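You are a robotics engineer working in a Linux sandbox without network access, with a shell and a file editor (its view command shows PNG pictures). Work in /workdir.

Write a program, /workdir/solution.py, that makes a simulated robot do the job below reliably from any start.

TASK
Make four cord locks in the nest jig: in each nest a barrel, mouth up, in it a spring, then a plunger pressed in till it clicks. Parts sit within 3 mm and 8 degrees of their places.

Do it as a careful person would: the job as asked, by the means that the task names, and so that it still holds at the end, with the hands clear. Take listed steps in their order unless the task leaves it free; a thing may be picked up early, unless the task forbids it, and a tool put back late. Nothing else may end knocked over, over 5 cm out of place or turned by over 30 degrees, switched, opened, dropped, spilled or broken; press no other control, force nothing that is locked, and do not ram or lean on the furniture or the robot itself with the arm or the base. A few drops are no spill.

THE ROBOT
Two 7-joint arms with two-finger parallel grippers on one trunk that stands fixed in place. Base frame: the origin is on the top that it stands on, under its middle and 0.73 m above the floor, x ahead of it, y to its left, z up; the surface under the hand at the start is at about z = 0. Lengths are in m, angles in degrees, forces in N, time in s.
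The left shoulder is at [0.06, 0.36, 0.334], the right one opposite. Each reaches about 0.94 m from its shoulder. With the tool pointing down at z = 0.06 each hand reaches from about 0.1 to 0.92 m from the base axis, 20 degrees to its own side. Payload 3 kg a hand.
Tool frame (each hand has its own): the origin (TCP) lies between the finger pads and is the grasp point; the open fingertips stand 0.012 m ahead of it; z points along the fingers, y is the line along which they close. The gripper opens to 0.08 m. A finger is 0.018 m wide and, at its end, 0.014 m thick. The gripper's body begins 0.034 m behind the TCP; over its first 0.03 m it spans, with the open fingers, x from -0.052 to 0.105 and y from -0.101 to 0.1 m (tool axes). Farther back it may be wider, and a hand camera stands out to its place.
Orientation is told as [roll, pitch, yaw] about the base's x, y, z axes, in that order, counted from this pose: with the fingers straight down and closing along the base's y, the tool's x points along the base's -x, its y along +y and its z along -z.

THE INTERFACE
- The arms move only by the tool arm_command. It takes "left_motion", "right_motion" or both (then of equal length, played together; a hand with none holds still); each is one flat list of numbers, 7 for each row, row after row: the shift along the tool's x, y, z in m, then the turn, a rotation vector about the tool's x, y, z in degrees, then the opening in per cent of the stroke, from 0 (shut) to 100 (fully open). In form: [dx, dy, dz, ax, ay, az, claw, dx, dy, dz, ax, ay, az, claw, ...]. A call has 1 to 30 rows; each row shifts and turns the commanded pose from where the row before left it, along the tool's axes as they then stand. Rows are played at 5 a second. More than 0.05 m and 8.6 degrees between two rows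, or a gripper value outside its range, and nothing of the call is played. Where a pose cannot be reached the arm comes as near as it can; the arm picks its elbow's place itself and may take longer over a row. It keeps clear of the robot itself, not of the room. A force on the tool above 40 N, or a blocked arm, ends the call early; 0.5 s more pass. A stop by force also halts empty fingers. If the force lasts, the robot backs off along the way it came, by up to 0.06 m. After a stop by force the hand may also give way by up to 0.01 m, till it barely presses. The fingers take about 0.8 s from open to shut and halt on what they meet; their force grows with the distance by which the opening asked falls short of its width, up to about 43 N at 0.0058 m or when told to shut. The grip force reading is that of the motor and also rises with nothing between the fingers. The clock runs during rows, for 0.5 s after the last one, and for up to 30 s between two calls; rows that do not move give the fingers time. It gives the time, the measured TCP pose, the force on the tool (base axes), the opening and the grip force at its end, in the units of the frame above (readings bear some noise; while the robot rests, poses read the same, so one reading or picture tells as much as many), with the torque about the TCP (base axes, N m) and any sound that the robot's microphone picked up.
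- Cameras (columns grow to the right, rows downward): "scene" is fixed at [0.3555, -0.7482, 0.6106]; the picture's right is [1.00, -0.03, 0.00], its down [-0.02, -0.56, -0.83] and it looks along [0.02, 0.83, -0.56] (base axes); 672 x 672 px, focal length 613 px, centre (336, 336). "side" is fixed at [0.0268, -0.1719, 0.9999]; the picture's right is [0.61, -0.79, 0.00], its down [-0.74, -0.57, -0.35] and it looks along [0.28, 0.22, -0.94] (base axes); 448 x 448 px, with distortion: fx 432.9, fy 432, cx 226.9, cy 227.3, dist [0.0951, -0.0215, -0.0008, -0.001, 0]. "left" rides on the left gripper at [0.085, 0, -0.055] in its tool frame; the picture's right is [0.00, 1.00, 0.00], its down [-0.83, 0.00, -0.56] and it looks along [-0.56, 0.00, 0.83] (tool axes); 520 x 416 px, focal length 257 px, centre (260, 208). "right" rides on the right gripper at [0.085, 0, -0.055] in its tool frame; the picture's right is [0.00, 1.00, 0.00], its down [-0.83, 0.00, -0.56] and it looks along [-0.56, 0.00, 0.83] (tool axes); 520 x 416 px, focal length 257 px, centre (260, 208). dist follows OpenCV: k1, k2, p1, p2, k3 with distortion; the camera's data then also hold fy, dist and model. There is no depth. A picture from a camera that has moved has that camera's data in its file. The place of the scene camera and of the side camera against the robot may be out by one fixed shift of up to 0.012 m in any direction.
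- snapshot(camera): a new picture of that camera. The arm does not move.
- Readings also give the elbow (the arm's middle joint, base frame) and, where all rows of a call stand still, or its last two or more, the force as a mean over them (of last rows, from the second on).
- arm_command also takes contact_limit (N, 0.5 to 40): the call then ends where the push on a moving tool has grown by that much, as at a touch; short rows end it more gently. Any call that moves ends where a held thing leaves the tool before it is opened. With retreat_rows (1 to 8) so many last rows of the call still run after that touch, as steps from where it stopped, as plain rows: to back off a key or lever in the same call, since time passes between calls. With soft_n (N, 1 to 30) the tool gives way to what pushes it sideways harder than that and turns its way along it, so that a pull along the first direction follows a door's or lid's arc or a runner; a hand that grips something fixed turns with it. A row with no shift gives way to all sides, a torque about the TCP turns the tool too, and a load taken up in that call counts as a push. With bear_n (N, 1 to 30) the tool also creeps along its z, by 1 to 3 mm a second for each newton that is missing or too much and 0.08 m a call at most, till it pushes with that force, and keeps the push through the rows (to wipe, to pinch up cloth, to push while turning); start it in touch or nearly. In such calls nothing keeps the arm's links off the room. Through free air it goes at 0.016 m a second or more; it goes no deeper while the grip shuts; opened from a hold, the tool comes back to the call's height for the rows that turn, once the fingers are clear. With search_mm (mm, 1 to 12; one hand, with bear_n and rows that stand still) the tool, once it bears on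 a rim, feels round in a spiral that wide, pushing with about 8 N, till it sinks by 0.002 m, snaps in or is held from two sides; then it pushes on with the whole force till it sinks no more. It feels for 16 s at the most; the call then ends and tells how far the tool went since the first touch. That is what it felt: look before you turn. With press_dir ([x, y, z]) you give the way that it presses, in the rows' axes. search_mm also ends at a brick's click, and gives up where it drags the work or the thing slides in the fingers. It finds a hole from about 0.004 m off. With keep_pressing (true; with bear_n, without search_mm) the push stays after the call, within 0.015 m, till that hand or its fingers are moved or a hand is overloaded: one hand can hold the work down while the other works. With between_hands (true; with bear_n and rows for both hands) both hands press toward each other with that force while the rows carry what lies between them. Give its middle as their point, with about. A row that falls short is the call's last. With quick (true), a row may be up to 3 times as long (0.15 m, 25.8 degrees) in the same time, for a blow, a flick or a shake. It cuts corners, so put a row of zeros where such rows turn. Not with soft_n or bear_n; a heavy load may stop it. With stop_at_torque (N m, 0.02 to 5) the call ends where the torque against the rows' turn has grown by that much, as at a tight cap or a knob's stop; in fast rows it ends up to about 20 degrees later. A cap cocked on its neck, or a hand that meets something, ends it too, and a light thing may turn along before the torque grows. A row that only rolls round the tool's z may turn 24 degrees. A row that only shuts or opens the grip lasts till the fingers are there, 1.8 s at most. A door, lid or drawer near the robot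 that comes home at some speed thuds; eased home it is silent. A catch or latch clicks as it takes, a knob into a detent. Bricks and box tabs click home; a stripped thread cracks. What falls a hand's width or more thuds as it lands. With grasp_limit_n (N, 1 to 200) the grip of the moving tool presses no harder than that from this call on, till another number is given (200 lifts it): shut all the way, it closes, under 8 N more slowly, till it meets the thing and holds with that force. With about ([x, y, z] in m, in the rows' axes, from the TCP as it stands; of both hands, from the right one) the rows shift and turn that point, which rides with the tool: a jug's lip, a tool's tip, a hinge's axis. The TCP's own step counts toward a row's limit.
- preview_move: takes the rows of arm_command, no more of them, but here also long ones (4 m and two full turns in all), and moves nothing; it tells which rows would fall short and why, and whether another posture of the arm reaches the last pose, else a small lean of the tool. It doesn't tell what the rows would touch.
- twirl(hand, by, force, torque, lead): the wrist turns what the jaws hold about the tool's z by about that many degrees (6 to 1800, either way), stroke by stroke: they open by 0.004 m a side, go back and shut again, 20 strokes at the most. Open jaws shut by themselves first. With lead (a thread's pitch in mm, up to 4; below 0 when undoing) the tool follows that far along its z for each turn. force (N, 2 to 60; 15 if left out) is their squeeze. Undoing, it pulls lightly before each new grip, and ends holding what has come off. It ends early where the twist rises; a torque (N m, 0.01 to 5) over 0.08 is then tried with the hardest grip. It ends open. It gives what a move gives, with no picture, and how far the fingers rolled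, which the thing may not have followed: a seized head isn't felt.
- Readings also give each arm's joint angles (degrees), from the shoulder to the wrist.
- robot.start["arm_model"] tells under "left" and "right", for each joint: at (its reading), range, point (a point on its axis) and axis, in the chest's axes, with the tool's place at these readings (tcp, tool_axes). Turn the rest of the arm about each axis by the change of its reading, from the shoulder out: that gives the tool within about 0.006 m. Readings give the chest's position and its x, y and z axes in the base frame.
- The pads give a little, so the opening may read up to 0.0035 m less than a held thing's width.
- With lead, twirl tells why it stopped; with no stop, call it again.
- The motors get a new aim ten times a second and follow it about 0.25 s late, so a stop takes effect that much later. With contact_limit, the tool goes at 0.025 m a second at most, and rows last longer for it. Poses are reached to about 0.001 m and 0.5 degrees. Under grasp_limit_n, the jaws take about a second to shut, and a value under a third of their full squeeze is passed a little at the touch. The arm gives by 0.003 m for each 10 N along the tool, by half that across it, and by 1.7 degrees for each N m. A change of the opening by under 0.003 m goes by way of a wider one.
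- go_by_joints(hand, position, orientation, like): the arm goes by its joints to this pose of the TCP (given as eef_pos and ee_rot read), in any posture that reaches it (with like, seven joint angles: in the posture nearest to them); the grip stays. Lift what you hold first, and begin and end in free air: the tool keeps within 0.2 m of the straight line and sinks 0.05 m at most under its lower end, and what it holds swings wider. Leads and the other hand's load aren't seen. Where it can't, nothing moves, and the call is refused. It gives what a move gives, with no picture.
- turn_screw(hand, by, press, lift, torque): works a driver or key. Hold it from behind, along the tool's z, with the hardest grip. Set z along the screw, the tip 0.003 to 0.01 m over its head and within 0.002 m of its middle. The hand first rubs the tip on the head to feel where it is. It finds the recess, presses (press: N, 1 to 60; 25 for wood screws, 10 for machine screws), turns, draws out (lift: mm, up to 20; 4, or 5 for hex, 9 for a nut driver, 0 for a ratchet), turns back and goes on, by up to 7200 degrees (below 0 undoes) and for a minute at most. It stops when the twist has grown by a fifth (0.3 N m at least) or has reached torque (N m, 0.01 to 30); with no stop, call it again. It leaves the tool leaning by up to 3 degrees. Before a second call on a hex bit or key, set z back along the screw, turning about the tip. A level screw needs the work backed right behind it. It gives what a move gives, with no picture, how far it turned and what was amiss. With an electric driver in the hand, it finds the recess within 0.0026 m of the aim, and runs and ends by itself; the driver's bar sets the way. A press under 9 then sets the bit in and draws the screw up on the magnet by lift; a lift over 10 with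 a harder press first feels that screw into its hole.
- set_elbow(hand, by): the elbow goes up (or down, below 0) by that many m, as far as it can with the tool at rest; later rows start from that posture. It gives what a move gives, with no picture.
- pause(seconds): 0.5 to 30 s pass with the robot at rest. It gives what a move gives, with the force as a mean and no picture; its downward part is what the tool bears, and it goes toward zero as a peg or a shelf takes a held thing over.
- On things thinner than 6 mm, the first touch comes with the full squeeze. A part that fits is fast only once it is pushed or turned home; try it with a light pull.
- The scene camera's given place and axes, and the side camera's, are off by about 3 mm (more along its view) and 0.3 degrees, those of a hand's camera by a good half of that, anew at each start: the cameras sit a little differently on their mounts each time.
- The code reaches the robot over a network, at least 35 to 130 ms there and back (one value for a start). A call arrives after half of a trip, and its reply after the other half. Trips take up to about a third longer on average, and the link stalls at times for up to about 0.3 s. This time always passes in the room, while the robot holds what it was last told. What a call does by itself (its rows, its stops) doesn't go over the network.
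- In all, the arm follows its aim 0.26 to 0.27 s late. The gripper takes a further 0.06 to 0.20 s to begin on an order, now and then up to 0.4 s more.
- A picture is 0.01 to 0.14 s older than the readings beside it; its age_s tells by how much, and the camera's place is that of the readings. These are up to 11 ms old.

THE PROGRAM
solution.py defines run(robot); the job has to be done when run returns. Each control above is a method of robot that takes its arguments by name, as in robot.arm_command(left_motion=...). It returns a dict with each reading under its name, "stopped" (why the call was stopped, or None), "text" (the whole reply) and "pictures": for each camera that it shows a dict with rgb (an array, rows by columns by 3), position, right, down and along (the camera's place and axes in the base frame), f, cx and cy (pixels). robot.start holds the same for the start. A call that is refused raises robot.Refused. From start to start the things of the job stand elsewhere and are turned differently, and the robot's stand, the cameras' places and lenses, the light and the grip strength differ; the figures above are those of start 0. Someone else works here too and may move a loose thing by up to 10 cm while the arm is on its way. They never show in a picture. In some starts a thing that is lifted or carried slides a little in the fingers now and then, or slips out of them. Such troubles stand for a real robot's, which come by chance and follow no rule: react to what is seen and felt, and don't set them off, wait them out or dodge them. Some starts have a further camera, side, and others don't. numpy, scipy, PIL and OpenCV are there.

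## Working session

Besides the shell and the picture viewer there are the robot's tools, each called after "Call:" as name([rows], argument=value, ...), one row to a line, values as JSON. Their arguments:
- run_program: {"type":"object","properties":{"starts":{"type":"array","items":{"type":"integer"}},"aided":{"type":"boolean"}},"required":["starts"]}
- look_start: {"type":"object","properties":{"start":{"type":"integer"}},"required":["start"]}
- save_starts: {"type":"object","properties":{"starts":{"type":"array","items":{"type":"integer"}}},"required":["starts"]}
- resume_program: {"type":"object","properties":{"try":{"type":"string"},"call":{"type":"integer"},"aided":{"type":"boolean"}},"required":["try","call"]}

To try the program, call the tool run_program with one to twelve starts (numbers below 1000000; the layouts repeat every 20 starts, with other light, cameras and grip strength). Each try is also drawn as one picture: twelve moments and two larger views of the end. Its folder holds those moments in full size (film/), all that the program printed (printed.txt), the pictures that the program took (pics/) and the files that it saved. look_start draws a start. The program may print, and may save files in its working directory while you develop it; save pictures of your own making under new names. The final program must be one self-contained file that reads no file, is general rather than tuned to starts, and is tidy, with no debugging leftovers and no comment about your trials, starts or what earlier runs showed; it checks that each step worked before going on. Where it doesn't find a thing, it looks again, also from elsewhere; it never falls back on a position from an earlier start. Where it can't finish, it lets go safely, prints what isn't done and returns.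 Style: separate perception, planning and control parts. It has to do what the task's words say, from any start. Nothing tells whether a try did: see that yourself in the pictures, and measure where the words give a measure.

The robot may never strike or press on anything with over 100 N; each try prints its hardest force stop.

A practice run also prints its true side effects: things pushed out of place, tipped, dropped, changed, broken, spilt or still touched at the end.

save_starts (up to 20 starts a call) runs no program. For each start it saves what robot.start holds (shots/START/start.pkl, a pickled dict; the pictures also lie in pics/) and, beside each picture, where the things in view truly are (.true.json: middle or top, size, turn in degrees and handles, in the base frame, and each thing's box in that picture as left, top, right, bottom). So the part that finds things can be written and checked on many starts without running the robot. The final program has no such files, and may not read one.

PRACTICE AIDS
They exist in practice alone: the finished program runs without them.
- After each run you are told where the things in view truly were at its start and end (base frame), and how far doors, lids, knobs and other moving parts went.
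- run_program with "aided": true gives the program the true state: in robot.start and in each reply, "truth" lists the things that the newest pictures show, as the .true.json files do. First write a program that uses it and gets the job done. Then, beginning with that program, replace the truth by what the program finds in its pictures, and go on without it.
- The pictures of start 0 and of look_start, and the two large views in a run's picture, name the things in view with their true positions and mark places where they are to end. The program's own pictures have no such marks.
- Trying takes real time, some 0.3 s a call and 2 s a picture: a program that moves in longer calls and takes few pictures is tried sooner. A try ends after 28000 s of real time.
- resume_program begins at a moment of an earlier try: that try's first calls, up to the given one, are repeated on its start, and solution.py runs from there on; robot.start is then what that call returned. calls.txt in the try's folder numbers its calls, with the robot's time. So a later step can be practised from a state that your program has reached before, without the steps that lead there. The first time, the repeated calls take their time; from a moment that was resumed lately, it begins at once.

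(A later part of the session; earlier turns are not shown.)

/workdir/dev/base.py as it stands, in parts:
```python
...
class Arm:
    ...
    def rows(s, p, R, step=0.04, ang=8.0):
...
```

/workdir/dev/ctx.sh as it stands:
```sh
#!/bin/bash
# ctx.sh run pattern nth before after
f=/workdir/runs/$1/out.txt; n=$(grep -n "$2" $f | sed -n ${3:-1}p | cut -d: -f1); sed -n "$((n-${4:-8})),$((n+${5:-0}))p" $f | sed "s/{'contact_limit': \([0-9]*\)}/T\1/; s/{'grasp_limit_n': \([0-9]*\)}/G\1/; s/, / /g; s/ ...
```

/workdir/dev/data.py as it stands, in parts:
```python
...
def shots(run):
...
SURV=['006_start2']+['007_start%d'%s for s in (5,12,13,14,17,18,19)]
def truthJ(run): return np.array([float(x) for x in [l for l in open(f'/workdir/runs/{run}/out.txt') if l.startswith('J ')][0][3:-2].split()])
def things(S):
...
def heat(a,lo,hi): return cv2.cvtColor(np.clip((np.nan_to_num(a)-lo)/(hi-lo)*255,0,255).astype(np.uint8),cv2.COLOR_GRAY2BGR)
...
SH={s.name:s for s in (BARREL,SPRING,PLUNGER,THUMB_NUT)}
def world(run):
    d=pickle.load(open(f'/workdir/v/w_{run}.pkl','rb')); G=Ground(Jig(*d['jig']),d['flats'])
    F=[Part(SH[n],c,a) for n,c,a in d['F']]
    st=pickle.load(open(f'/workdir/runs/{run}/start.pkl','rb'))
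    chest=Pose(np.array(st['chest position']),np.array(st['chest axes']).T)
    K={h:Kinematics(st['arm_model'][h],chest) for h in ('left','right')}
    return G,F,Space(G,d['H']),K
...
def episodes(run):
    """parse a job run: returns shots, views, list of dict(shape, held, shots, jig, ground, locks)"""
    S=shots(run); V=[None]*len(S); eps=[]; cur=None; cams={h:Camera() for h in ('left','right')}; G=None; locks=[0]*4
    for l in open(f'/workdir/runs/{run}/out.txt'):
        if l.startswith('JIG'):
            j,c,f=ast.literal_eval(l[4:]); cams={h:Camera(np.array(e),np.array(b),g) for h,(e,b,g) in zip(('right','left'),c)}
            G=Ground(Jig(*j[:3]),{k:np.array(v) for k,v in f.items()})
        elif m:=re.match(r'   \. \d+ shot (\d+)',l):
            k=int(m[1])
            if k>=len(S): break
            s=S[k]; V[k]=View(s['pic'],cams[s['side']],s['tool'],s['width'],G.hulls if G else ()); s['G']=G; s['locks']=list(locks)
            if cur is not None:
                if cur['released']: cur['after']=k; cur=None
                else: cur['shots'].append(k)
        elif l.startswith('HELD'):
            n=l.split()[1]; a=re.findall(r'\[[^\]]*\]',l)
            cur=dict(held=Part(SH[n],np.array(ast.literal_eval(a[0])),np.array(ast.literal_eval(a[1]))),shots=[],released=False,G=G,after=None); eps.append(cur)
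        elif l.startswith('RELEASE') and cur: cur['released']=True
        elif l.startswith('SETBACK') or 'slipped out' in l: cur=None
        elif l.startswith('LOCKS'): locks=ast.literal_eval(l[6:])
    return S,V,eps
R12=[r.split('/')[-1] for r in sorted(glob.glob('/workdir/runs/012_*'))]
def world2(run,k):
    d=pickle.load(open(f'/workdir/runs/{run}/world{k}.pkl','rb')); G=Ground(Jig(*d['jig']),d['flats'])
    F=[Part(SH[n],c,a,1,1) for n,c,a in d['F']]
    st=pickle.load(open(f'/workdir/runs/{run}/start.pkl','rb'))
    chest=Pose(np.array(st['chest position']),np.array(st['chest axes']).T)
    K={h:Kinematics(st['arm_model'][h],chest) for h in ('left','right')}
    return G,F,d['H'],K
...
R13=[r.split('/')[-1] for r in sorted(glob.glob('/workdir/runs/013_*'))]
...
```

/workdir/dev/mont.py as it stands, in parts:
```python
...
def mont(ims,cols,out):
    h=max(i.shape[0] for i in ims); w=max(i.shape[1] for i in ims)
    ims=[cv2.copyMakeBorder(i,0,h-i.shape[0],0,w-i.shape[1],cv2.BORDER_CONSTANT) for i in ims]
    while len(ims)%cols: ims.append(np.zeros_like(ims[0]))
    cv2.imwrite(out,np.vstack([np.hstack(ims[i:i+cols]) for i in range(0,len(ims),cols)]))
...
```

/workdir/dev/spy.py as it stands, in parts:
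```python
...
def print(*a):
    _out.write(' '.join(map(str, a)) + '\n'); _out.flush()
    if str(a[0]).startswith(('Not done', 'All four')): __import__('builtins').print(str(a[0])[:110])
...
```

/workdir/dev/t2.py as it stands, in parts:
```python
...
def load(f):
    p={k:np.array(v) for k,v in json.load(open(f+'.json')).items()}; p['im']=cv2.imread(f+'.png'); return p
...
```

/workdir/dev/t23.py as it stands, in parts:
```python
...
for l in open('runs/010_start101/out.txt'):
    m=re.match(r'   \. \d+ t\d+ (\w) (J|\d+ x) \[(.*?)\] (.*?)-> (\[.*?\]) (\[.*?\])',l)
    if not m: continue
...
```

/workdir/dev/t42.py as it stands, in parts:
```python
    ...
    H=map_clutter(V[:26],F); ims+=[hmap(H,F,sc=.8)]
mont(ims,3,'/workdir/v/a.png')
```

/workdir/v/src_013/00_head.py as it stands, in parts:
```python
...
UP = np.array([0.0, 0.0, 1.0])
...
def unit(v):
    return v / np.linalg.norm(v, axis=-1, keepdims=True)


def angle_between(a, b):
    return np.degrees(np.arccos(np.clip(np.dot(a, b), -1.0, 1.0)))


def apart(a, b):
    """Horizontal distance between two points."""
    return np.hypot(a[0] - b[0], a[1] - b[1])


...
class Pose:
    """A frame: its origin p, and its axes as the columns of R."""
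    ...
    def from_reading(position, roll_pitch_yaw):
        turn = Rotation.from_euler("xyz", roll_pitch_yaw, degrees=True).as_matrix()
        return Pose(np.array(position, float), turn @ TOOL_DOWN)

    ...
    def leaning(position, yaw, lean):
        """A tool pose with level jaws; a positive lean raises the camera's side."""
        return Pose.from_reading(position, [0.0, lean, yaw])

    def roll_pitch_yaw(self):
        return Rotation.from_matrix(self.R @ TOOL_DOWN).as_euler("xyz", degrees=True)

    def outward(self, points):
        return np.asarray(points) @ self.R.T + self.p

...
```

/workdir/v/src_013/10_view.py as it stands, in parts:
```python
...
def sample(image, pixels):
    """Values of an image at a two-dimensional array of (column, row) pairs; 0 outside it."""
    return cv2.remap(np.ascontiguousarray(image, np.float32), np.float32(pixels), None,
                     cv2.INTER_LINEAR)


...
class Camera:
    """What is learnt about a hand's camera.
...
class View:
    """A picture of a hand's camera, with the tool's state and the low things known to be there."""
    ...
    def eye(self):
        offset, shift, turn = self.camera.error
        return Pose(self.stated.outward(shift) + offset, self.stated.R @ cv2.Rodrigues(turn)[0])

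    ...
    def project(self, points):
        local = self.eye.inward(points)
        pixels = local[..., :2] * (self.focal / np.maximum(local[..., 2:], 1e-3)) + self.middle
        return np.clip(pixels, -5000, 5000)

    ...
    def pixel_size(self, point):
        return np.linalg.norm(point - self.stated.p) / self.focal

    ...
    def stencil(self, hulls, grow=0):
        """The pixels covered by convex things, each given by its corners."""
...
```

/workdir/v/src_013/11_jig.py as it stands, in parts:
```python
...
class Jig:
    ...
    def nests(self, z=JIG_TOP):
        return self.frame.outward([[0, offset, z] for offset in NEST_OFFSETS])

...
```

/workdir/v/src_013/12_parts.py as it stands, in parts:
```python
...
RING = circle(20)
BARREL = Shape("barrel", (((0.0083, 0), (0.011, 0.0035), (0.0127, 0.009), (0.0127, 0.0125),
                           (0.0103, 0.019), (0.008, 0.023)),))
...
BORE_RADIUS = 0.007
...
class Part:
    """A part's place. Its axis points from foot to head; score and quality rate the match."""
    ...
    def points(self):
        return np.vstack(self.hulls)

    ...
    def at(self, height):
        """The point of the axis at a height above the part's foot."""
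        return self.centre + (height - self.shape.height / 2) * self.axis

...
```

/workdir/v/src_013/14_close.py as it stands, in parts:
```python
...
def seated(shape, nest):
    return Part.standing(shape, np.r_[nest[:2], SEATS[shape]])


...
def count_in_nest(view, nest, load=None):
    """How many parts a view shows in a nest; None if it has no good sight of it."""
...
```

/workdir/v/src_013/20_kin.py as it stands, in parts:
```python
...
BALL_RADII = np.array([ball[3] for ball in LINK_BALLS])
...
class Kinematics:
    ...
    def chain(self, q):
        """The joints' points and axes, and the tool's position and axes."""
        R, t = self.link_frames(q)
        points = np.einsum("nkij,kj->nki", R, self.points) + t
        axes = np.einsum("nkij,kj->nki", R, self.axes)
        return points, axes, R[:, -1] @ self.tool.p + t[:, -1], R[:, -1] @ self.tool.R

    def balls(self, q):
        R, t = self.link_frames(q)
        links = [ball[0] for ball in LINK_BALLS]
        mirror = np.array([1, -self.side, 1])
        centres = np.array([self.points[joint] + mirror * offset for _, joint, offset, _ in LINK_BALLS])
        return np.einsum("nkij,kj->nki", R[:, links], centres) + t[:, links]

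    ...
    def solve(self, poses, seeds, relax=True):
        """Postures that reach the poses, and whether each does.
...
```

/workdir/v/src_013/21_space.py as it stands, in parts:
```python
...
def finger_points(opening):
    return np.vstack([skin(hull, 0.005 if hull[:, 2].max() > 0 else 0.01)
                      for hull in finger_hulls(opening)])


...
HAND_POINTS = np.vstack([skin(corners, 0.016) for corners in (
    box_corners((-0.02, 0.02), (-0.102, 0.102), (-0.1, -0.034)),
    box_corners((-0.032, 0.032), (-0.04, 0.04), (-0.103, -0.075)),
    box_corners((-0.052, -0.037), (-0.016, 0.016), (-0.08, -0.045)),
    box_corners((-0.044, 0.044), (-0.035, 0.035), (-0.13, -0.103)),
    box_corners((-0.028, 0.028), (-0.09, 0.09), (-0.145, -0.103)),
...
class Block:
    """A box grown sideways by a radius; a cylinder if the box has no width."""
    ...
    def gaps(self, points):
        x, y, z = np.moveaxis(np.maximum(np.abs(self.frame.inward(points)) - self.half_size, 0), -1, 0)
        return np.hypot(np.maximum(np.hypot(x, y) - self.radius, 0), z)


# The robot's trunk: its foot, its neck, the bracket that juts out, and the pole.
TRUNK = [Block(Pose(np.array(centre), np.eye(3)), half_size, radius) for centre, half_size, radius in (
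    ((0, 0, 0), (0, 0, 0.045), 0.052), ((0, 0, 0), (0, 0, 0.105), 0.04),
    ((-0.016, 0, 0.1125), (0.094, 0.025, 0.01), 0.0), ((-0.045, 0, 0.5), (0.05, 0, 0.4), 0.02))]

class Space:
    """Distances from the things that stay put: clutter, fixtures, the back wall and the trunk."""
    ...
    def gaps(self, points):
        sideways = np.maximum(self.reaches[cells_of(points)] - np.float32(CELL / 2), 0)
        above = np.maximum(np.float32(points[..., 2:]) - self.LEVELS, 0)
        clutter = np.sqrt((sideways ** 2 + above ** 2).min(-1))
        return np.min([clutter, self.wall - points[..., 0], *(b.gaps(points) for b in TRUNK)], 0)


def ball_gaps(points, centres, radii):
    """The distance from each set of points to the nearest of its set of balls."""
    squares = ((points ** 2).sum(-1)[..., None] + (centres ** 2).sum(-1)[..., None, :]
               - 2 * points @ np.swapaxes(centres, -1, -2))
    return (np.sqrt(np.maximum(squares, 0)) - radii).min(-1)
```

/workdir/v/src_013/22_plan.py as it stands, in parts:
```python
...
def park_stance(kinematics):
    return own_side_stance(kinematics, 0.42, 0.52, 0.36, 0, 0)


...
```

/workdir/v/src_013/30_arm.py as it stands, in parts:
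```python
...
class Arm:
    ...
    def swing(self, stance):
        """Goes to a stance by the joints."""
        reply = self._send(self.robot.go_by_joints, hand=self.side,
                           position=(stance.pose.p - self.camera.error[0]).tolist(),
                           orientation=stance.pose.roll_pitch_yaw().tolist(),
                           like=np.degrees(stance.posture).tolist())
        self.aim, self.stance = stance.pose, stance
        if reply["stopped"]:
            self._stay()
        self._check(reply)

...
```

```bash
cd /workdir/dev && cat > t47.py <<'EOF'
from data import *
import collections
O=pickle.load(open('/workdir/runs/014_start107/probe.pkl','rb'))
G,F,sp,K=world('012_start107')
C=collections.Counter(); rows=[]
for o in O:
    if o[0]=='refused': print('refused',o[1],Pose(o[2],o[3]).roll_pitch_yaw().round(),np.degrees(o[4]).round(),np.degrees(o[5]).round()); continue
    _,h,yaw,lean,p0,d,q,text=o
    m=re.search(r'row (\d+): ([^;)]*)',text)
    C[m and m[2]]+=1
    if m and 'body' in m[2] and int(m[1])>1:
        k=int(m[1]); sh=float(re.search(r'short by ([\d.]+)',text)[1]); p=p0-d*(.007*(k-1)-sh)
        P_=Pose.leaning(p,yaw,lean); qq,ok=K[h].solve([P_],q,relax=False); qq,ok=K[h].solve([P_],qq,relax=False)
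        hp=P_.outward(HAND_POINTS); fp=P_.outward(finger_points(.02)); b=K[h].balls(qq)[0]
        gb=sp.gaps(b[7:])-BALL_RADII[7:]; own=ball_gaps(hp,b[:11],BALL_RADII[:11]); gh=sp.gaps(hp)
        rows.append((h[0],'base' if abs(p0[1]-d[1]*.235)>.1 else 'trunk',yaw,lean,round(np.degrees(np.arctan2(d[1],d[0]))),round(.235-np.linalg.norm(p-p0),3),'hand',round(gh.min()*1e3),HAND_POINTS[gh.argmin()].round(2).tolist(),'fing',round(sp.gaps(fp).min()*1e3),'arm',round(gb.min()*1e3),int(gb.argmin()+7),'own',round(own.min()*1e3)))
print(C); print(O[5][-1])
v=np.array([[r[7],r[10],r[12],r[15]] for r in rows]); print(len(rows))
for t in ('base','trunk'):
    s=np.array([r[1]==t for r in rows]); print(t,np.percentile(v[s].min(1),[0,10,50,75,90,95,100]))
for r in rows:
    if min(r[7]-4,r[10]-1,r[12]-8,r[15]-16)>0: print(*r)
EOF
python3 t47.py | cut -c1-260 | head -90
```

```text
Counter({"the arm would meet the robot's body": 227, 'the arm would meet the other arm': 33, 'joint 4 at its end (1 is at the shoulder': 8, 'the arm is stretched': 6, 'joint 4, 7 at its end (1 is at the shoulder': 6, 'joint 4, 6 at its end (1 is at the shoulde
left hand would fall short: row 1, 2, 3, 4, 5, 6, 7, 8, 9, 10, 11, 12, 13, 14, 15, 16, 17, 18, 19, 20, 21, 22, 23, 24, 25, 26, 27, 28, 29, 30 (row 1: the arm would meet the robot's body; short by 0.135 m and 0.0 degrees; no clear posture reaches the last pose 
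173
base [-60.  -36.5   4.   15.   19.9  24.   29. ]
trunk [-55. -43. -12.   0.   0.   0.   2.]
l base 0 0 45 0.167 hand 11 [0.11, -0.01, -0.07] fing 54 arm 27 11 own 416
l base 0 28 85 0.202 hand 6 [0.02, -0.1, -0.03] fing 69 arm 41 17 own 362
l base 30 0 45 0.212 hand 26 [0.11, -0.01, -0.07] fing 19 arm 38 11 own 414
l base 30 28 45 0.17 hand 25 [-0.05, -0.02, -0.04] fing 47 arm 47 21 own 415
l base 30 28 85 0.162 hand 15 [0.02, -0.1, -0.03] fing 38 arm 30 16 own 378
l base 60 28 45 0.17 hand 24 [0.11, 0.01, -0.07] fing 37 arm 29 21 own 422
l base 90 -24 45 0.22 hand 16 [0.03, 0.09, -0.14] fing 9 arm 25 21 own 445
l base 90 0 45 0.178 hand 16 [0.02, 0.1, -0.1] fing 39 arm 41 25 own 455
l base 90 28 45 0.151 hand 8 [0.02, 0.1, -0.03] fing 43 arm 22 21 own 423
l base 120 0 45 0.205 hand 19 [0.02, 0.1, -0.1] fing 19 arm 46 11 own 451
l base 120 28 0 0.216 hand 16 [0.02, -0.1, -0.03] fing 5 arm 31 11 own 460
l base 150 -24 45 0.196 hand 20 [-0.02, 0.1, -0.03] fing 28 arm 37 21 own 426
l base 150 0 45 0.205 hand 19 [-0.02, 0.1, -0.1] fing 23 arm 43 11 own 424
l base 150 28 45 0.211 hand 18 [-0.02, 0.1, -0.1] fing 15 arm 26 11 own 402
l base 180 -24 85 0.204 hand 7 [-0.02, 0.1, -0.03] fing 71 arm 31 17 own 359
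l base 180 0 45 0.177 hand 27 [-0.03, 0.09, -0.14] fing 55 arm 36 11 own 416
l base 180 28 45 0.226 hand 16 [-0.03, 0.09, -0.14] fing 15 arm 16 25 own 411
l base -30 -24 45 0.215 hand 23 [0.02, -0.1, -0.1] fing 13 arm 34 11 own 405
l base -30 0 45 0.205 hand 19 [0.02, -0.1, -0.1] fing 23 arm 43 11 own 424
l base -30 28 45 0.193 hand 18 [0.02, -0.1, -0.03] fing 29 arm 31 21 own 425
l base -30 28 85 0.219 hand 7 [-0.02, -0.1, -0.09] fing 79 arm 38 17 own 371
l base -60 -24 0 0.213 hand 14 [-0.02, 0.1, -0.03] fing 5 arm 19 11 own 466
l base -60 0 45 0.204 hand 19 [-0.02, -0.1, -0.1] fing 19 arm 43 11 own 432
l base -90 0 45 0.167 hand 5 [-0.02, -0.1, -0.1] fing 46 arm 25 11 own 450
l base -120 -24 45 0.138 hand 25 [-0.05, -0.02, -0.04] fing 40 arm 11 21 own 425
l base -120 0 45 0.16 hand 24 [-0.05, -0.02, -0.08] fing 52 arm 24 25 own 427
l base -150 -24 85 0.166 hand 16 [-0.02, 0.1, -0.03] fing 42 arm 24 17 own 377
l base -150 0 45 0.16 hand 25 [-0.05, 0.02, -0.08] fing 60 arm 24 25 own 417
r base 0 28 45 0.151 hand 19 [0.11, -0.01, -0.07] fing 43 arm 89 23 own 49
r base 0 28 85 0.202 hand 6 [0.02, -0.1, -0.03] fing 69 arm 43 21 own 59
r base 30 28 45 0.17 hand 25 [-0.05, -0.02, -0.04] fing 47 arm 86 23 own 50
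r base 30 28 85 0.162 hand 15 [0.02, -0.1, -0.03] fing 38 arm 15 21 own 68
r base 60 28 0 0.176 hand 16 [-0.02, -0.1, -0.09] fing 5 arm 27 21 own 74
r base 60 28 45 0.17 hand 24 [0.11, 0.01, -0.07] fing 37 arm 67 21 own 50
r base 90 28 45 0.151 hand 8 [0.02, 0.1, -0.03] fing 43 arm 28 21 own 49
r base 150 -24 45 0.195 hand 20 [-0.02, 0.1, -0.03] fing 30 arm 85 23 own 61
r base 150 -24 85 0.217 hand 6 [0.02, 0.1, -0.1] fing 77 arm 58 25 own 49
r base 180 -24 85 0.204 hand 7 [-0.02, 0.1, -0.03] fing 71 arm 29 21 own 57
r base -30 28 45 0.194 hand 19 [0.02, -0.1, -0.03] fing 29 arm 86 23 own 65
r base -30 28 85 0.215 hand 5 [-0.02, -0.1, -0.07] fing 75 arm 61 24 own 48
r base -60 0 45 0.205 hand 19 [-0.02, -0.1, -0.1] fing 19 arm 66 25 own 50
r base -90 -24 45 0.178 hand 29 [-0.02, -0.1, -0.03] fing 37 arm 30 21 own 91
r base -120 -24 0 0.183 hand 16 [0.02, 0.1, -0.03] fing 5 arm 27 21 own 73
r base -120 -24 45 0.182 hand 15 [0.09, 0.01, -0.05] fing 32 arm 75 21 own 110
```

```bash
cd /workdir/dev && cat > t48.py <<'EOF'
from data import *
O=pickle.load(open('/workdir/runs/014_start107/probe.pkl','rb'))
G,F,sp,K=world('012_start107'); print(K['right'].points[0],K['left'].points[0])
D={'body':[],'other arm':[]}; own=[]
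for o in O:
    _,h,yaw,lean,p0,d,q,text=o
    m=re.search(r'row (\d+): ([^;)]*)',text)
    if m and int(m[1])>1 and 'meet' in m[2]:
        k=int(m[1]); sh=float(re.search(r'short by ([\d.]+)',text)[1]); p=p0-d*(.007*(k-1)-sh)
        if sh>.012: continue
        P_=Pose.leaning(p,yaw,lean); qq,ok=K[h].solve([P_],q,relax=False); qq,ok=K[h].solve([P_],qq,relax=False)
        pts=P_.outward(np.vstack([HAND_POINTS,finger_points(.02)])); b=K[h].balls(qq)[0]
        if abs(p0[1]-d[1]*.235)>.1: D.setdefault(m[2][19:],[]).append((pts,b,(h,yaw,lean,round(np.degrees(np.arctan2(d[1],d[0]))))))
c=K['right'].points[0]*[1,1,0]
def gaps(v,L):
    B=Block(Pose(c,np.eye(3)),(v[0],v[1],v[2]),v[3])
    return np.array([min(B.gaps(p).min(),(B.gaps(b[15:])-BALL_RADII[15:]).min()+.005) for p,b,_ in L])
for k,L in D.items():
    if not L: continue
    f=lambda v: gaps(v-[.02,.02,.02,0],L)-.02
    r=least_squares(f,[.09,.09,.14,0.0],loss='cauchy',f_scale=.002,x_scale=.01); print(k,len(L),r.x,np.sort(f(r.x)*1e3).round())
    if 'body' not in k: print([(l[2],round(ball_gaps(l[0],K['right'].balls(park_stance(K['right']).posture[None])[0],BALL_RADII).min()*1e3),round((ball_gaps(l[1],K['right'].balls(park_stance(K['right']).posture[None])[0],BALL_RADII)-BALL_RADII).min()*1e3)) for l in L])
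EOF
python3 t48.py
```

```text
[ 0.0602 -0.36    0.3338] [0.06   0.36   0.3338]
the robot's body 92 [0.0133 0.0137 0.1409 0.0901] [-18. -15. -12.  -9.  -8.  -8.  -7.  -7.  -7.  -6.  -5.  -5.  -5.  -5.  -4.  -4.  -4.  -4.  -3.  -3.  -3.  -3.  -3.  -2.  -2.  -2.  -2.  -2.  -2.  -2.  -2.  -2.  -2.  -2.  -1.  -1.  -1.  -1.  -1.
  -1.  -0.  -0.  -0.   0.   0.   0.   0.   0.   0.   0.   0.   1.   1.   1.   1.   1.   1.   1.   1.   1.   1.   1.   1.   2.   2.   2.   2.   2.   2.   2.   3.   3.   3.   3.   4.   4.   4.   5.
   5.   5.   5.   6.   6.   6.   6.   9.  12.  21.  43.  43.  49.  49.]
the other arm 15 [0.0462 0.0609 0.113  0.0431] [-5. -2. -1. -1. -0.  0.  0.  0.  1.  1.  8. 11. 11. 15. 20.]
[(('left', 0, 0, 0), 69, -5), (('left', 0, 28, 45), 49, 4), (('left', 60, 28, 0), 75, -7), (('left', 90, 0, 0), 50, 5), (('left', 120, -24, 45), 54, 6), (('left', 180, -24, 45), 70, 2), (('left', -60, 0, 0), 38, -12), (('left', -60, 0, 85), 44, 1), (('left', -60, 28, 45), 58, 2), (('left', -90, -24, 0), 52, 0), (('left', -90, 0, 0), 58, -6), (('left', -90, 0, 85), 53, -2), (('left', -120, -24, 0), 69, -7), (('left', -120, 0, 85), 44, -2), (('left', -150, -24, 45), 72, 7)]
```

```bash
cd /workdir/dev && cat >> t48.py <<'EOF'
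L=D["the robot's body"]
def g2(v):
    B=Block(Pose(c+[v[0],0,0],np.eye(3)),(0,0,v[1]-.02),v[2]-.02)
    return np.array([min(B.gaps(p).min(),(B.gaps(b[15:])-BALL_RADII[15:]).min()+.005) for p,b,_ in L])-.02
r=least_squares(g2,[0,.14,.1],loss='cauchy',f_scale=.002,x_scale=.01); print('cyl',r.x,np.sort(g2(r.x)*1e3).round())
def g3(v):
    cc=c+[v[0],0,0]
    def d(p): return np.hypot(np.linalg.norm((p-cc)[:,:2],axis=1),p[:,2]-np.clip(p[:,2],v[3],v[1]))-v[2]
    return np.array([min(d(p).min(),(d(b[15:])-BALL_RADII[15:]).min()+.005) for p,b,_ in L])
r=least_squares(g3,[0,.1,.1,.05],loss='cauchy',f_scale=.002,x_scale=.01); print('caps',r.x,np.sort(g3(r.x)*1e3).round())
e=g3(r.x); print([(L[i][2],round(e[i]*1e3)) for i in np.argsort(-e)[:12]])
EOF
python3 t48.py | tail -8
```

```text
[(('left', 0, 0, 0), 69, -5), (('left', 0, 28, 45), 49, 4), (('left', 60, 28, 0), 75, -7), (('left', 90, 0, 0), 50, 5), (('left', 120, -24, 45), 54, 6), (('left', 180, -24, 45), 70, 2), (('left', -60, 0, 0), 38, -12), (('left', -60, 0, 85), 44, 1), (('left', -60, 28, 45), 58, 2), (('left', -90, -24, 0), 52, 0), (('left', -90, 0, 0), 58, -6), (('left', -90, 0, 85), 53, -2), (('left', -120, -24, 0), 69, -7), (('left', -120, 0, 85), 44, -2), (('left', -150, -24, 45), 72, 7)]
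cyl [-0.0004  0.179   0.102 ] [-20. -20. -20.  -9.  -9.  -8.  -8.  -7.  -7.  -7.  -7.  -6.  -6.  -6.  -5.  -5.  -5.  -5.  -5.  -5.  -4.  -4.  -4.  -4.  -4.  -4.  -4.  -3.  -3.  -3.  -2.  -2.  -2.  -2.  -2.  -2.  -2.  -1.  -1.
  -0.  -0.  -0.  -0.  -0.  -0.  -0.   0.   0.   0.   0.   0.   0.   0.   0.   0.   0.   0.   1.   1.   1.   1.   2.   2.   2.   2.   2.   2.   2.   2.   2.   2.   2.   3.   3.   3.   4.   4.   4.
   4.   4.   4.   4.   4.   4.   5.   8.  11.  22.  43.  45.  48.  51.]
caps [-0.0021  0.1109  0.1028  0.05  ] [-22. -17. -15. -11.  -7.  -7.  -6.  -6.  -6.  -6.  -5.  -5.  -5.  -5.  -5.  -5.  -5.  -4.  -4.  -4.  -3.  -3.  -3.  -3.  -3.  -2.  -2.  -2.  -2.  -2.  -2.  -2.  -2.  -2.  -1.  -1.  -1.  -1.  -0.
  -0.  -0.  -0.  -0.  -0.  -0.   0.   0.   0.   0.   0.   0.   0.   1.   1.   1.   1.   1.   1.   1.   1.   2.   2.   2.   2.   3.   3.   3.   3.   3.   3.   3.   4.   4.   4.   4.   4.   4.   4.
   5.   5.   5.   5.   6.   6.   6.  10.  12.  21.  42.  46.  48.  50.]
[(('right', -90, -24, 85), 50), (('right', -120, -24, 45), 48), (('right', -150, -24, 0), 46), (('left', -30, -24, 85), 42), (('right', -90, -24, 45), 21), (('right', 120, 28, 85), 12), (('right', 30, 28, 0), 10), (('right', 0, 28, 0), 6), (('right', 60, 28, 45), 6), (('left', 60, 28, 45), 6), (('left', 30, 28, 45), 5), (('right', 30, 28, 45), 5)]
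```

```bash
cd /workdir && python3 - <<'EOF'
p='src/21_space.py'; s=open(p).read()
s=s.replace("""# The robot's trunk: its foot, its neck, the bracket that juts out, and the pole.""","""# The robot's trunk: its foot, its neck, the bracket that juts out, the pole, and the zones that
# it keeps free round the arms' pedestals.""")
s=s.replace("""((-0.045, 0, 0.5), (0.05, 0, 0.4), 0.02))]""","""((-0.045, 0, 0.5), (0.05, 0, 0.4), 0.02),
    ((0.06, 0.36, 0.105), (0, 0, 0.075), 0.103), ((0.06, -0.36, 0.105), (0, 0, 0.075), 0.103))]""")
open(p,'w').write(s)
EOF
cd dev; cat > t49.py <<'EOF'
from data import *
for run in sys.argv[1:]:
    L=open(f'/workdir/runs/{run}/out.txt').read().split('\n'); seen=set()
    for i,l in enumerate(L):
        if 'REFUSED' in l and '{' in l:
            d=ast.literal_eval(l[l.index('{'):])
            if str(d['position']) in seen: continue
            seen.add(str(d['position']))
            G,F,H,K=world2(run,1); sp=Space(G,H); P_=Pose.from_reading(d['position'],d['orientation']); q=np.radians([d['like']])
            h=min(K,key=lambda h:np.linalg.norm(K[h].chain(q)[2]-P_.p)); b=K[h].balls(q)[0]; hp=P_.outward(HAND_POINTS)
            prev=next(x for x in L[i::-1] if re.match(r'   \. \d+ t\d+ '+h[0],x))
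            print(run,h[0],d['position'],np.round(d['orientation']),np.round(d['like']),'hand',round(sp.gaps(hp).min()*1e3),'arm',round((sp.gaps(b[7:])-BALL_RADII[7:]).min()*1e3),'own',round(ball_gaps(hp,b[:11],BALL_RADII[:11]).min()*1e3),'ownb',round((ball_gaps(b[19:],b[:9],BALL_RADII[:9])-BALL_RADII[19:]).min()*1e3),'from',re.search(r'-> (\[.*?\] \[.*?\])',prev)[1])
EOF
python3 t49.py $(cd ../runs; ls -d 013_*); python3 -c "
import pickle;print(pickle.load(open('/workdir/runs/013_start117/start.pkl','rb'))['arm_model']['left']['range'])"
```

```text
013_start117 r [0.306, -0.167, 0.092] [   0.  -15. -135.] [  38.   -1.    1.  162.   -3.   34. -184.] hand 83 arm 114 own 213 ownb 153 from [403.3, -147.9, 92.6] [0.2, -14.8, -15.2]
013_start117 r [0.188, -0.094, 0.092] [  0. -15. 105.] [  58.   -4.   18.  170.   87.    8. -114.] hand 85 arm 62 own 132 ownb 113 from [403.3, -147.9, 92.6] [0.2, -14.8, -15.2]
013_start117 r [0.189, -0.09, 0.092] [   0.  -15. -135.] [  68.   -3.   -5.  165.    8.   33. -169.] hand 32 arm 61 own 198 ownb 154 from [403.3, -147.9, 92.6] [0.2, -14.8, -15.2]
013_start117 r [0.187, -0.09, 0.092] [  0. -15. -75.] [  47.   -4.   21.  166.  -16.   30. -203.] hand 60 arm 62 own 178 ownb 91 from [403.3, -147.9, 92.6] [0.2, -14.8, -15.2]
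013_start118 l [0.207, -0.294, 0.092] [ 0. 15. 75.] [  41.   44.   36.  108.  -35.   26. -188.] hand 0 arm 52 own 445 ownb 294 from [244.2, -190.7, 100.4] [0.0, 15.0, 75.2]
[[-164.0, 164.0], [-99.0, 99.0], [-164.0, 164.0], [6.0, 174.0], [-164.0, 164.0], [-33.0, 179.0], [-209.0, 119.0]]
```

```bash
cd /workdir/dev; bash ctx.sh 013_start117 REFUSED 1 14 16 190; python3 - <<'EOF'
from data import *
S=shots('013_start117')
for s in S:
    if np.linalg.norm(s['tool'].p-[.403,-.148,.092])<.01: print(s['n'],s['last']['right_joint angles'],s['last']['left_eef_pos'])
EOF
```

```text
plan ('right' 'lean' -15 0.0 'put' [0.0 -15.0 -135.0] [0.305 -0.168 0.011] 0 4.2)
 . 266 t415 r 1 x [0. 0. 0.] -> [407.2 -148.8 170.2] [0.1 -0.2 140.0] F [0.7 0.2 -1.2] w 18.0 
 . 267 t418 r J [-7 0 7 0 1 0 -1] -> [355.4 -80.0 150.2] [-9.1 0.1 60.9] F [-1.3 -0.4 0.0] w 18.0 
 . 268 t421 r J [-4 0 3 0 -1 0 1] -> [403.8 -147.1 91.9] [0.2 -14.8 -14.8] F [0.6 -0.1 0.3] w 18.0 
 . 269 shot 96 right
relocate 1 [0.5 0.1 0. ] 0.68
 . 270 t424 r 5 x [11.2 -0. 41.8] T5 -> [404.6 -147.7 48.3] [0.2 -14.8 -14.8] F [0.3 0.1 -0.1] w 18.0 
 . 271 shot 97 right
relocate 1 [0.2 0. 0. ] 0.54
relocate 3 [0.2 0. 0. ] 0.67
 . 272 t426 r 3 x [ 7.3 0.1 28.1] T5 -> [404.2 -147.1 19.7] [0.1 -14.8 -14.8] F [-0.2 -0.3 0.0] w 18.0 
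 . 273 t427 r 1 x [0. 0. 0.] G9 -> [404.2 -146.9 19.7] [0.2 -14.8 -15.2] F [-0.4 0.0 0.0] w 9.1 
HELD spring [0.00116 -0.0 0.01282] [-0.2554 0.0034 -0.9668]
 . 274 t429 r 7 x [-18.5 -0.1 -69.9] -> [403.3 -147.9 92.6] [0.2 -14.8 -15.2] F [0.4 -0.4 0.0] w 9.1 
 . go_by_joints REFUSED it found no way there; nothing moved {'position': [0.306 -0.167 0.092] 'orientation': [0.0 -15.0 -135.0] 'like': [37.906 -0.802 0.576 161.836 -2.999 33.91 -183.796]}
Setback: a move was refused (it found no way there; nothing moved).
 . go_by_joints REFUSED it found no way there; nothing moved {'position': [0.188 -0.094 0.092] 'orientation': [0.0 -15.0 105.0] 'like': [58.353 -3.911 18.021 169.954 86.598 8.317 -114.105]}
 . go_by_joints REFUSED it found no way there; nothing moved {'position': [0.189 -0.09 0.092] 'orientation': [0.0 -15.0 -135.0] 'like': [67.766 -2.778 -4.67 164.615 8.158 32.701 -169.285]}
 . go_by_joints REFUSED it found no way there; nothing moved {'position': [0.187 -0.09 0.092] 'orientation': [0.0 -15.0 -75.0] 'like': [46.785 -3.688 20.525 165.964 -15.673 30.359 -203.418]}
 . 275 t437 r 30 x [23.8 -0. 88.9] T3 -> [403.8 -147.8 19.3] [0.2 -14.8 -15.2] F [-1.0 0.2 1.5] w 9.1 ["stopped in row 25 (right hand): the force on the tool changed by as much as was asked;
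RELEASE
 . 276 t438 r 1 x [0. 0. 0.] -> [403.8 -147.8 19.2] [0.2 -14.8 -15.2] F [-0.7 -0.1 -0.2] w 17.0 
 . 277 t440 r 7 x [-18.8 0. -70.2] -> [404.5 -147.1 91.6] [0.2 -14.8 -15.1] F [-0.3 0.3 -0.2] w 17.0 
 . 278 t443 r J [ 1 0 -1 0 -1 0 1] -> [415.9 -322.3 129.6] [-10.7 -0.1 -19.5] F [-0.8 0.2 -0.9] w 17.0 
 . 279 t445 r J [ 1 0 -1 0 0 0 0] -> [343.8 -429.8 130.0] [0.2 19.8 -20.0] F [0.9 -0.8 0.3] w 17.0 
 . 280 shot 98 right
 . 281 t446 r J [0 0 0 0 0 0 0] -> [342.1 -419.9 130.0] [0.1 20.1 40.4] F [0.2 0.2 0.4] w 17.0 
 . 282 shot 99 right
identify 2 spring [0.3351 -0.4269 0.007] [0.0 0.0 1.0] tilt 0 q 0.65
plan ('right' 'lean' 28 -0.003 'put' [-0.0 28.0 45.0] [0.305 -0.168 0.011] 0 5.7)
 . 283 t454 r 1 x [0. 0. 0.] -> [342.0 -420.0 129.9] [0.1 20.1 40.1] F [-0.4 -0.3 0.9] w 18.4 
262 [31.0, 6.8, 0.6, 155.1, 0.4, 18.3, 31.3] [0.4207, 0.5188, 0.3598]
269 [63.6, 8.3, -35.5, 157.4, -46.4, 7.2, 89.2] [0.4206, 0.5188, 0.3598]
413 [36.3, 6.6, -4.3, 155.5, 2.1, 17.9, 30.1] [0.4201, 0.5199, 0.3596]
420 [26.9, 6.7, 4.1, 155.2, -2.1, 18.0, 33.0] [0.4201, 0.5199, 0.3597]
```

```bash
cd /workdir/dev; cat > t50.py <<'EOF'
from data import *
out=[]
for run in R13+R12:
    with open(f'/workdir/runs/{run}/shots.pkl','rb') as f:
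        while True:
            try: s=pickle.load(f)
            except EOFError: break
            h=s['side']; out.append((*s['last'][h+'_joint angles'],*s['last'][h+'_eef_pos'],*s['last'][h+'_ee_rot'],h=='left'))
out=np.array(out); out=out[out[:,9]>.09]; print(len(out),out[:,:7].min(0),out[:,:7].max(0))
o=np.unique(out[out[:,3]>159.5].round(2),axis=0); print(o[np.argsort(-o[:,3])][:16])
EOF
python3 t50.py; grep -h REFUSED ../runs/01[012]_*/out.txt | sort | uniq | cut -c1-250 | head -20
```

```text
3348 [ -49.9  -39.7  -35.5   46.9 -145.9  -16.2 -205.3] [ 97.7  63.8  48.8 170.   99.7  84.5 105.9]
[[  80.3   -35.7     0.2   170.     25.5    52.     63.6     0.06   -0.07    0.22    0.1    20.     -0.1     0.  ]
 [  69.4    -6.8     5.6   169.9   -13.5    30.4   -17.8     0.14   -0.1     0.09    0.     14.8   105.2     0.  ]
 [ -16.3    -6.     -2.7   169.8  -127.3    15.1   -28.6     0.33   -0.43    0.09   -0.1    27.9   135.1     0.  ]
 [  14.3    -7.3    -0.2   169.8    -0.4    41.6  -180.7     0.28    0.3     0.09    0.2   -24.1   164.8     1.  ]
 [  56.3   -23.1   -16.2   169.8   -15.5    52.9  -186.      0.25    0.2     0.15    0.    -20.    120.      1.  ]
 [  20.2    -6.7   -11.8   169.7     9.1    31.1    15.4     0.33    0.31    0.09    0.     15.2    15.2     1.  ]
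 [  56.4   -23.1   -16.2   169.7   -15.4    53.1  -186.1     0.25    0.2     0.15    0.    -20.1   119.9     1.  ]
 [  -6.5    -6.6     3.4   169.7    68.7    19.3  -128.8     0.36    0.39    0.1     0.2   -19.9   -59.7     1.  ]
 [  85.7   -39.7     2.2   169.7     4.2    69.7     4.9     0.06    0.14    0.22   -0.1    19.9   -80.1     1.  ]
 [  25.3    -2.8    -0.1   169.5     0.     13.2   -94.9     0.35    0.22    0.09    0.1     0.   -120.      1.  ]
 [  29.3    -2.8    -2.8   169.5    -0.8    13.    -12.7     0.35   -0.21    0.09   -0.1    -0.2    40.      0.  ]
 [  62.4    -4.8     9.3   169.4    69.3    20.6    44.9     0.17   -0.08    0.09    0.2    20.    -39.9     0.  ]
 [  25.1    -2.7    -0.3   169.3     0.     13.3   -95.1     0.36    0.22    0.09    0.1     0.   -119.9     1.  ]
 [  26.4    -2.6     0.7   169.3     1.     13.3    46.2     0.35   -0.21    0.09    0.1     0.2   -20.1     0.  ]
 [  29.2    -2.6    -4.6   169.2    -1.7    13.2  -153.9     0.36    0.22    0.09   -0.1     0.2   179.9     1.  ]
 [  14.4    -6.7     1.2   169.1    -2.8    37.6    -2.2     0.3     0.3     0.09    0.3    20.    -20.3     1.  ]]
   . go_by_joints REFUSED it found no way there; nothing moved {'position': [0.113, -0.146, 0.22], 'orientation': [-0.472, 0.075, -172.474], 'like': [82.335, 2.57, 1.773, 133.334, -0.198, 44.578, -88.255]}
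   . go_by_joints REFUSED it found no way there; nothing moved {'position': [0.113, -0.147, 0.22], 'orientation': [-0.508, 0.145, -172.499], 'like': [82.341, 2.642, 1.776, 133.229, -0.3, 44.648, -88.199]}
   . go_by_joints REFUSED it found no way there; nothing moved {'position': [0.113, -0.147, 0.22], 'orientation': [0.0, 0.0, -172.0], 'like': [84.035, 2.444, 0.001, 133.621, 0.004, 43.94, -87.996]}
   . go_by_joints REFUSED it found no way there; nothing moved {'position': [0.119, -0.147, 0.22], 'orientation': [-0.549, 1.616, -172.556], 'like': [82.416, 2.833, 1.389, 132.964, -2.37, 44.818, -87.084]}
   . go_by_joints REFUSED it found no way there; nothing moved {'position': [0.15, -0.237, 0.092], 'orientation': [0.0, -20.0, -140.0], 'like': [74.794, 28.581, 5.626, 120.12, 35.682, 25.671, -92.144]}
   . go_by_joints REFUSED it found no way there; nothing moved {'position': [0.15, -0.238, 0.092], 'orientation': [0.0, -20.0, -140.0], 'like': [74.798, 28.625, 5.625, 120.046, 35.639, 25.694, -92.097]}
   . go_by_joints REFUSED it found no way there; nothing moved {'position': [0.15, -0.238, 0.092], 'orientation': [0.0, -20.0, -140.0], 'like': [74.822, 28.619, 5.627, 120.058, 35.646, 25.679, -92.081]}
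   . go_by_joints REFUSED it found no way there; nothing moved {'position': [0.151, -0.237, 0.092], 'orientation': [0.0, -20.0, -140.0], 'like': [74.769, 28.573, 5.624, 120.132, 35.689, 25.678, -92.176]}
   . go_by_joints REFUSED it found no way there; nothing moved {'position': [0.18, -0.24, 0.092], 'orientation': [0.0, 20.0, 0.0], 'like': [72.323, 33.329, 2.665, 108.267, 24.824, 46.698, 56.154]}
   . go_by_joints REFUSED it found no way there; nothing moved {'position': [0.18, -0.24, 0.092], 'orientation': [0.0, 20.0, 0.0], 'like': [72.329, 33.361, 2.664, 108.21, 24.814, 46.719, 56.173]}
   . go_by_joints REFUSED it found no way there; nothing moved {'position': [0.195, -0.212, 0.092], 'orientation': [0.0, -15.0, 180.0], 'like': [71.538, 29.529, 2.563, 114.93, 20.004, 41.592, -121.906]}
   . go_by_joints REFUSED it found no way there; nothing moved {'position': [0.195, -0.212, 0.092], 'orientation': [0.0, -15.0, 180.0], 'like': [71.543, 29.577, 2.563, 114.846, 19.988, 41.624, -121.882]}
   . go_by_joints REFUSED it found no way there; nothing moved {'position': [0.195, -0.212, 0.092], 'orientation': [0.0, -15.0, 180.0], 'like': [71.58, 29.556, 2.565, 114.884, 20.003, 41.599, -121.859]}
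   . go_by_joints REFUSED it found no way there; nothing moved {'position': [0.196, -0.212, 0.092], 'orientation': [0.0, -15.0, 180.0], 'like': [71.517, 29.566, 2.562, 114.864, 19.987, 41.624, -121.909]}
   . go_by_joints REFUSED it found no way there; nothing moved {'position': [0.196, -0.212, 0.092], 'orientation': [0.0, -15.0, 180.0], 'like': [71.523, 29.535, 2.562, 114.918, 19.999, 41.601, -121.916]}
   . go_by_joints REFUSED it found no way there; nothing moved {'position': [0.198, -0.223, 0.092], 'orientation': [0.0, -15.0, -165.0], 'like': [71.161, 29.82, 3.254, 115.367, 22.457, 37.278, -109.242]}
   . go_by_joints REFUSED it found no way there; nothing moved {'position': [0.198, -0.223, 0.092], 'orientation': [0.0, -15.0, -165.0], 'like': [71.162, 29.842, 3.253, 115.328, 22.447, 37.294, -109.232]}
   . go_by_joints REFUSED it found no way there; nothing moved {'position': [0.199, -0.223, 0.092], 'orientation': [0.0, -15.0, -165.0], 'like': [71.141, 29.839, 3.252, 115.331, 22.445, 37.299, -109.252]}
   . go_by_joints REFUSED it found no way there; nothing moved {'position': [0.216, -0.222, 0.092], 'orientation': [-0.0, 20.0, -40.0], 'like': [71.376, 36.845, 1.054, 99.993, 11.37, 60.733, 25.205]}
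   . go_by_joints REFUSED it found no way there; nothing moved {'position': [0.219, -0.232, 0.092], 'orientation': [-0.0, 20.0, -20.0], 'like': [69.783, 36.329, 1.717, 101.686, 17.511, 56.065, 39.665]}
```

```bash
cd /workdir/dev; cat > mknest.py <<'EOF'
"""labelled nest views -> v/nest_RUN.pkl ; label from releases over nests"""
from data import *
for run in sys.argv[1:]:
    S=shots(run); out=[]; cams=None; G=None; st=[0]*4; held=None; pos=None; pend=[]
    for l in open(f'/workdir/runs/{run}/out.txt'):
        if l.startswith('JIG'):
            j,c,f=ast.literal_eval(l[4:]); cams={h:(np.array(e),np.array(b),g) for h,(e,b,g) in zip(('right','left'),c)}; G=Jig(*j[:3])
        elif m:=re.match(r'   \. \d+ t\d+ . .*?-> (\[.*?\]) (\[.*?\])',l): pos=Pose.from_reading(np.array(ast.literal_eval(m[1]))/1e3,ast.literal_eval(m[2]))
        elif l.startswith('HELD'):
            a=re.findall(r'\[[^\]]*\]',l); held=(l.split()[1],np.array(ast.literal_eval(a[0])),np.array(ast.literal_eval(a[1])))
        elif 'slipped out' in l: held=None
        elif l.startswith('RELEASE') and held:
            p=pos.outward(held[1])
            for i,n in enumerate(G.nests()):
                if apart(p,n)<.005: st[i]=1+['barrel','spring','plunger'].index(held[0])
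            held=None
        elif (m:=re.match(r'   \. \d+ shot (\d+)',l)) and G and int(m[1])<len(S):
            s=S[int(m[1])]; v=View(s['pic'],Camera(*cams[s['side']]),s['tool'],s['width'])
            load=held and Part(SH[held[0]],*held[1:])
            ok=[(n,st[i]) for i,n in enumerate(G.nests()) if count_in_nest(v,n,load) is not None]
            if ok: out.append(dict(k=int(m[1]),pic={**s['pic'],'rgb':cv2.imencode('.png',s['pic']['rgb'])[1]},cam=cams[s['side']],tool=(s['tool'].p,s['tool'].R),w=s['width'],held=held,nests=ok))
    pickle.dump(out,open(f'/workdir/v/nest_{run}.pkl','wb')); print(run,sum(len(o['nests']) for o in out),end='; ')
EOF
cat >> data.py <<'EOF'
def nestviews(part=0,of=1):
    for f in sorted(glob.glob('/workdir/v/nest_*.pkl'))[part::of]:
        for o in pickle.load(open(f,'rb')):
            v=View({**o['pic'],'rgb':cv2.imdecode(o['pic']['rgb'],1)},Camera(*o['cam']),Pose(*o['tool']),o['w'])
            for n,st in o['nests']: yield f[16:-4],o['k'],v,n,st,o['held'] and Part(SH[o['held'][0]],*o['held'][1:])
EOF
(python3 mknest.py $(cd ../runs; ls -d 012_*) & python3 mknest.py $(cd ../runs; ls -d 013_*); wait)
cat > t51.py <<'EOF'
from data import *
out=[]
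for run,k,v,n,st,load in nestviews(int(sys.argv[1]),2):
    if st==0: continue
    b=seated(BARREL,n); top=b.at(BARREL.height); g=v.grey
    outline=v.stencil([b.centre+.9*(b.points-b.centre)]); body=np.median(g[outline&~v.stencil([top+BORE_RADIUS*RING],grow=1)])
    steel=np.percentile(sample(g,v.project(n+.021*RING[None])),75)
    e=unit((v.eye.p-top)*[1,1,0]); f=np.cross(UP,e); a=np.arange(-56,57)*.00025
    im=sample(g,v.project(top+a[:,None,None]*e+a[None,:,None]*f))
    out.append((run,k,st,count_in_nest(v,n,load),body,steel,angle_between(unit(v.eye.p-top),UP),v.pixel_size(top),np.float16(im)))
pickle.dump(out,open(f'/workdir/v/mouth{sys.argv[1]}.pkl','wb'))
EOF
(python3 t51.py 0 & python3 t51.py 1; wait); python3 - <<'EOF'
from data import *
import collections
M=sum((pickle.load(open(f'/workdir/v/mouth{i}.pkl','rb')) for i in (0,1)),[])
print(sorted(collections.Counter((m[2],m[3]) for m in M).items()))
rng=np.random.default_rng(0); ims=[]
for sel in (lambda m:m[2]==1 and m[3]==2,lambda m:m[2]==1,lambda m:m[2]==2 and m[3]!=2,lambda m:m[2]==2,lambda m:m[2]==2,lambda m:m[2]==3):
    L=[m for m in M if sel(m)] or M[:1]
    for i in rng.choice(len(L),12,replace=len(L)<12):
        m=L[i]; im=heat(np.float32(m[8])/m[4],0,1.6); cv2.putText(im,'%s %d %.1f'%(m[0][-3:],m[6],m[7]*1e3),(0,10),0,.35,(0,255,255)); ims.append(im)
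mont(ims,12,'/workdir/v/a.png')
EOF
```

```text
013_start102 159; 013_start104 112; 013_start105 141; 013_start109 335; 013_start111 160; 013_start114 115; 013_start117 140; 013_start118 268; 012_start100 209; 012_start102 187; 012_start103 173; 012_start105 159; 012_start106 96; 012_start107 211; 012_start108 96; 012_start111 215; 012_start117 167; 012_start118 164; [((1, 1), 915), ((1, 2), 25), ((2, 0), 1), ((2, 2), 1366), ((3, 0), 10), ((3, 3), 440)]
```

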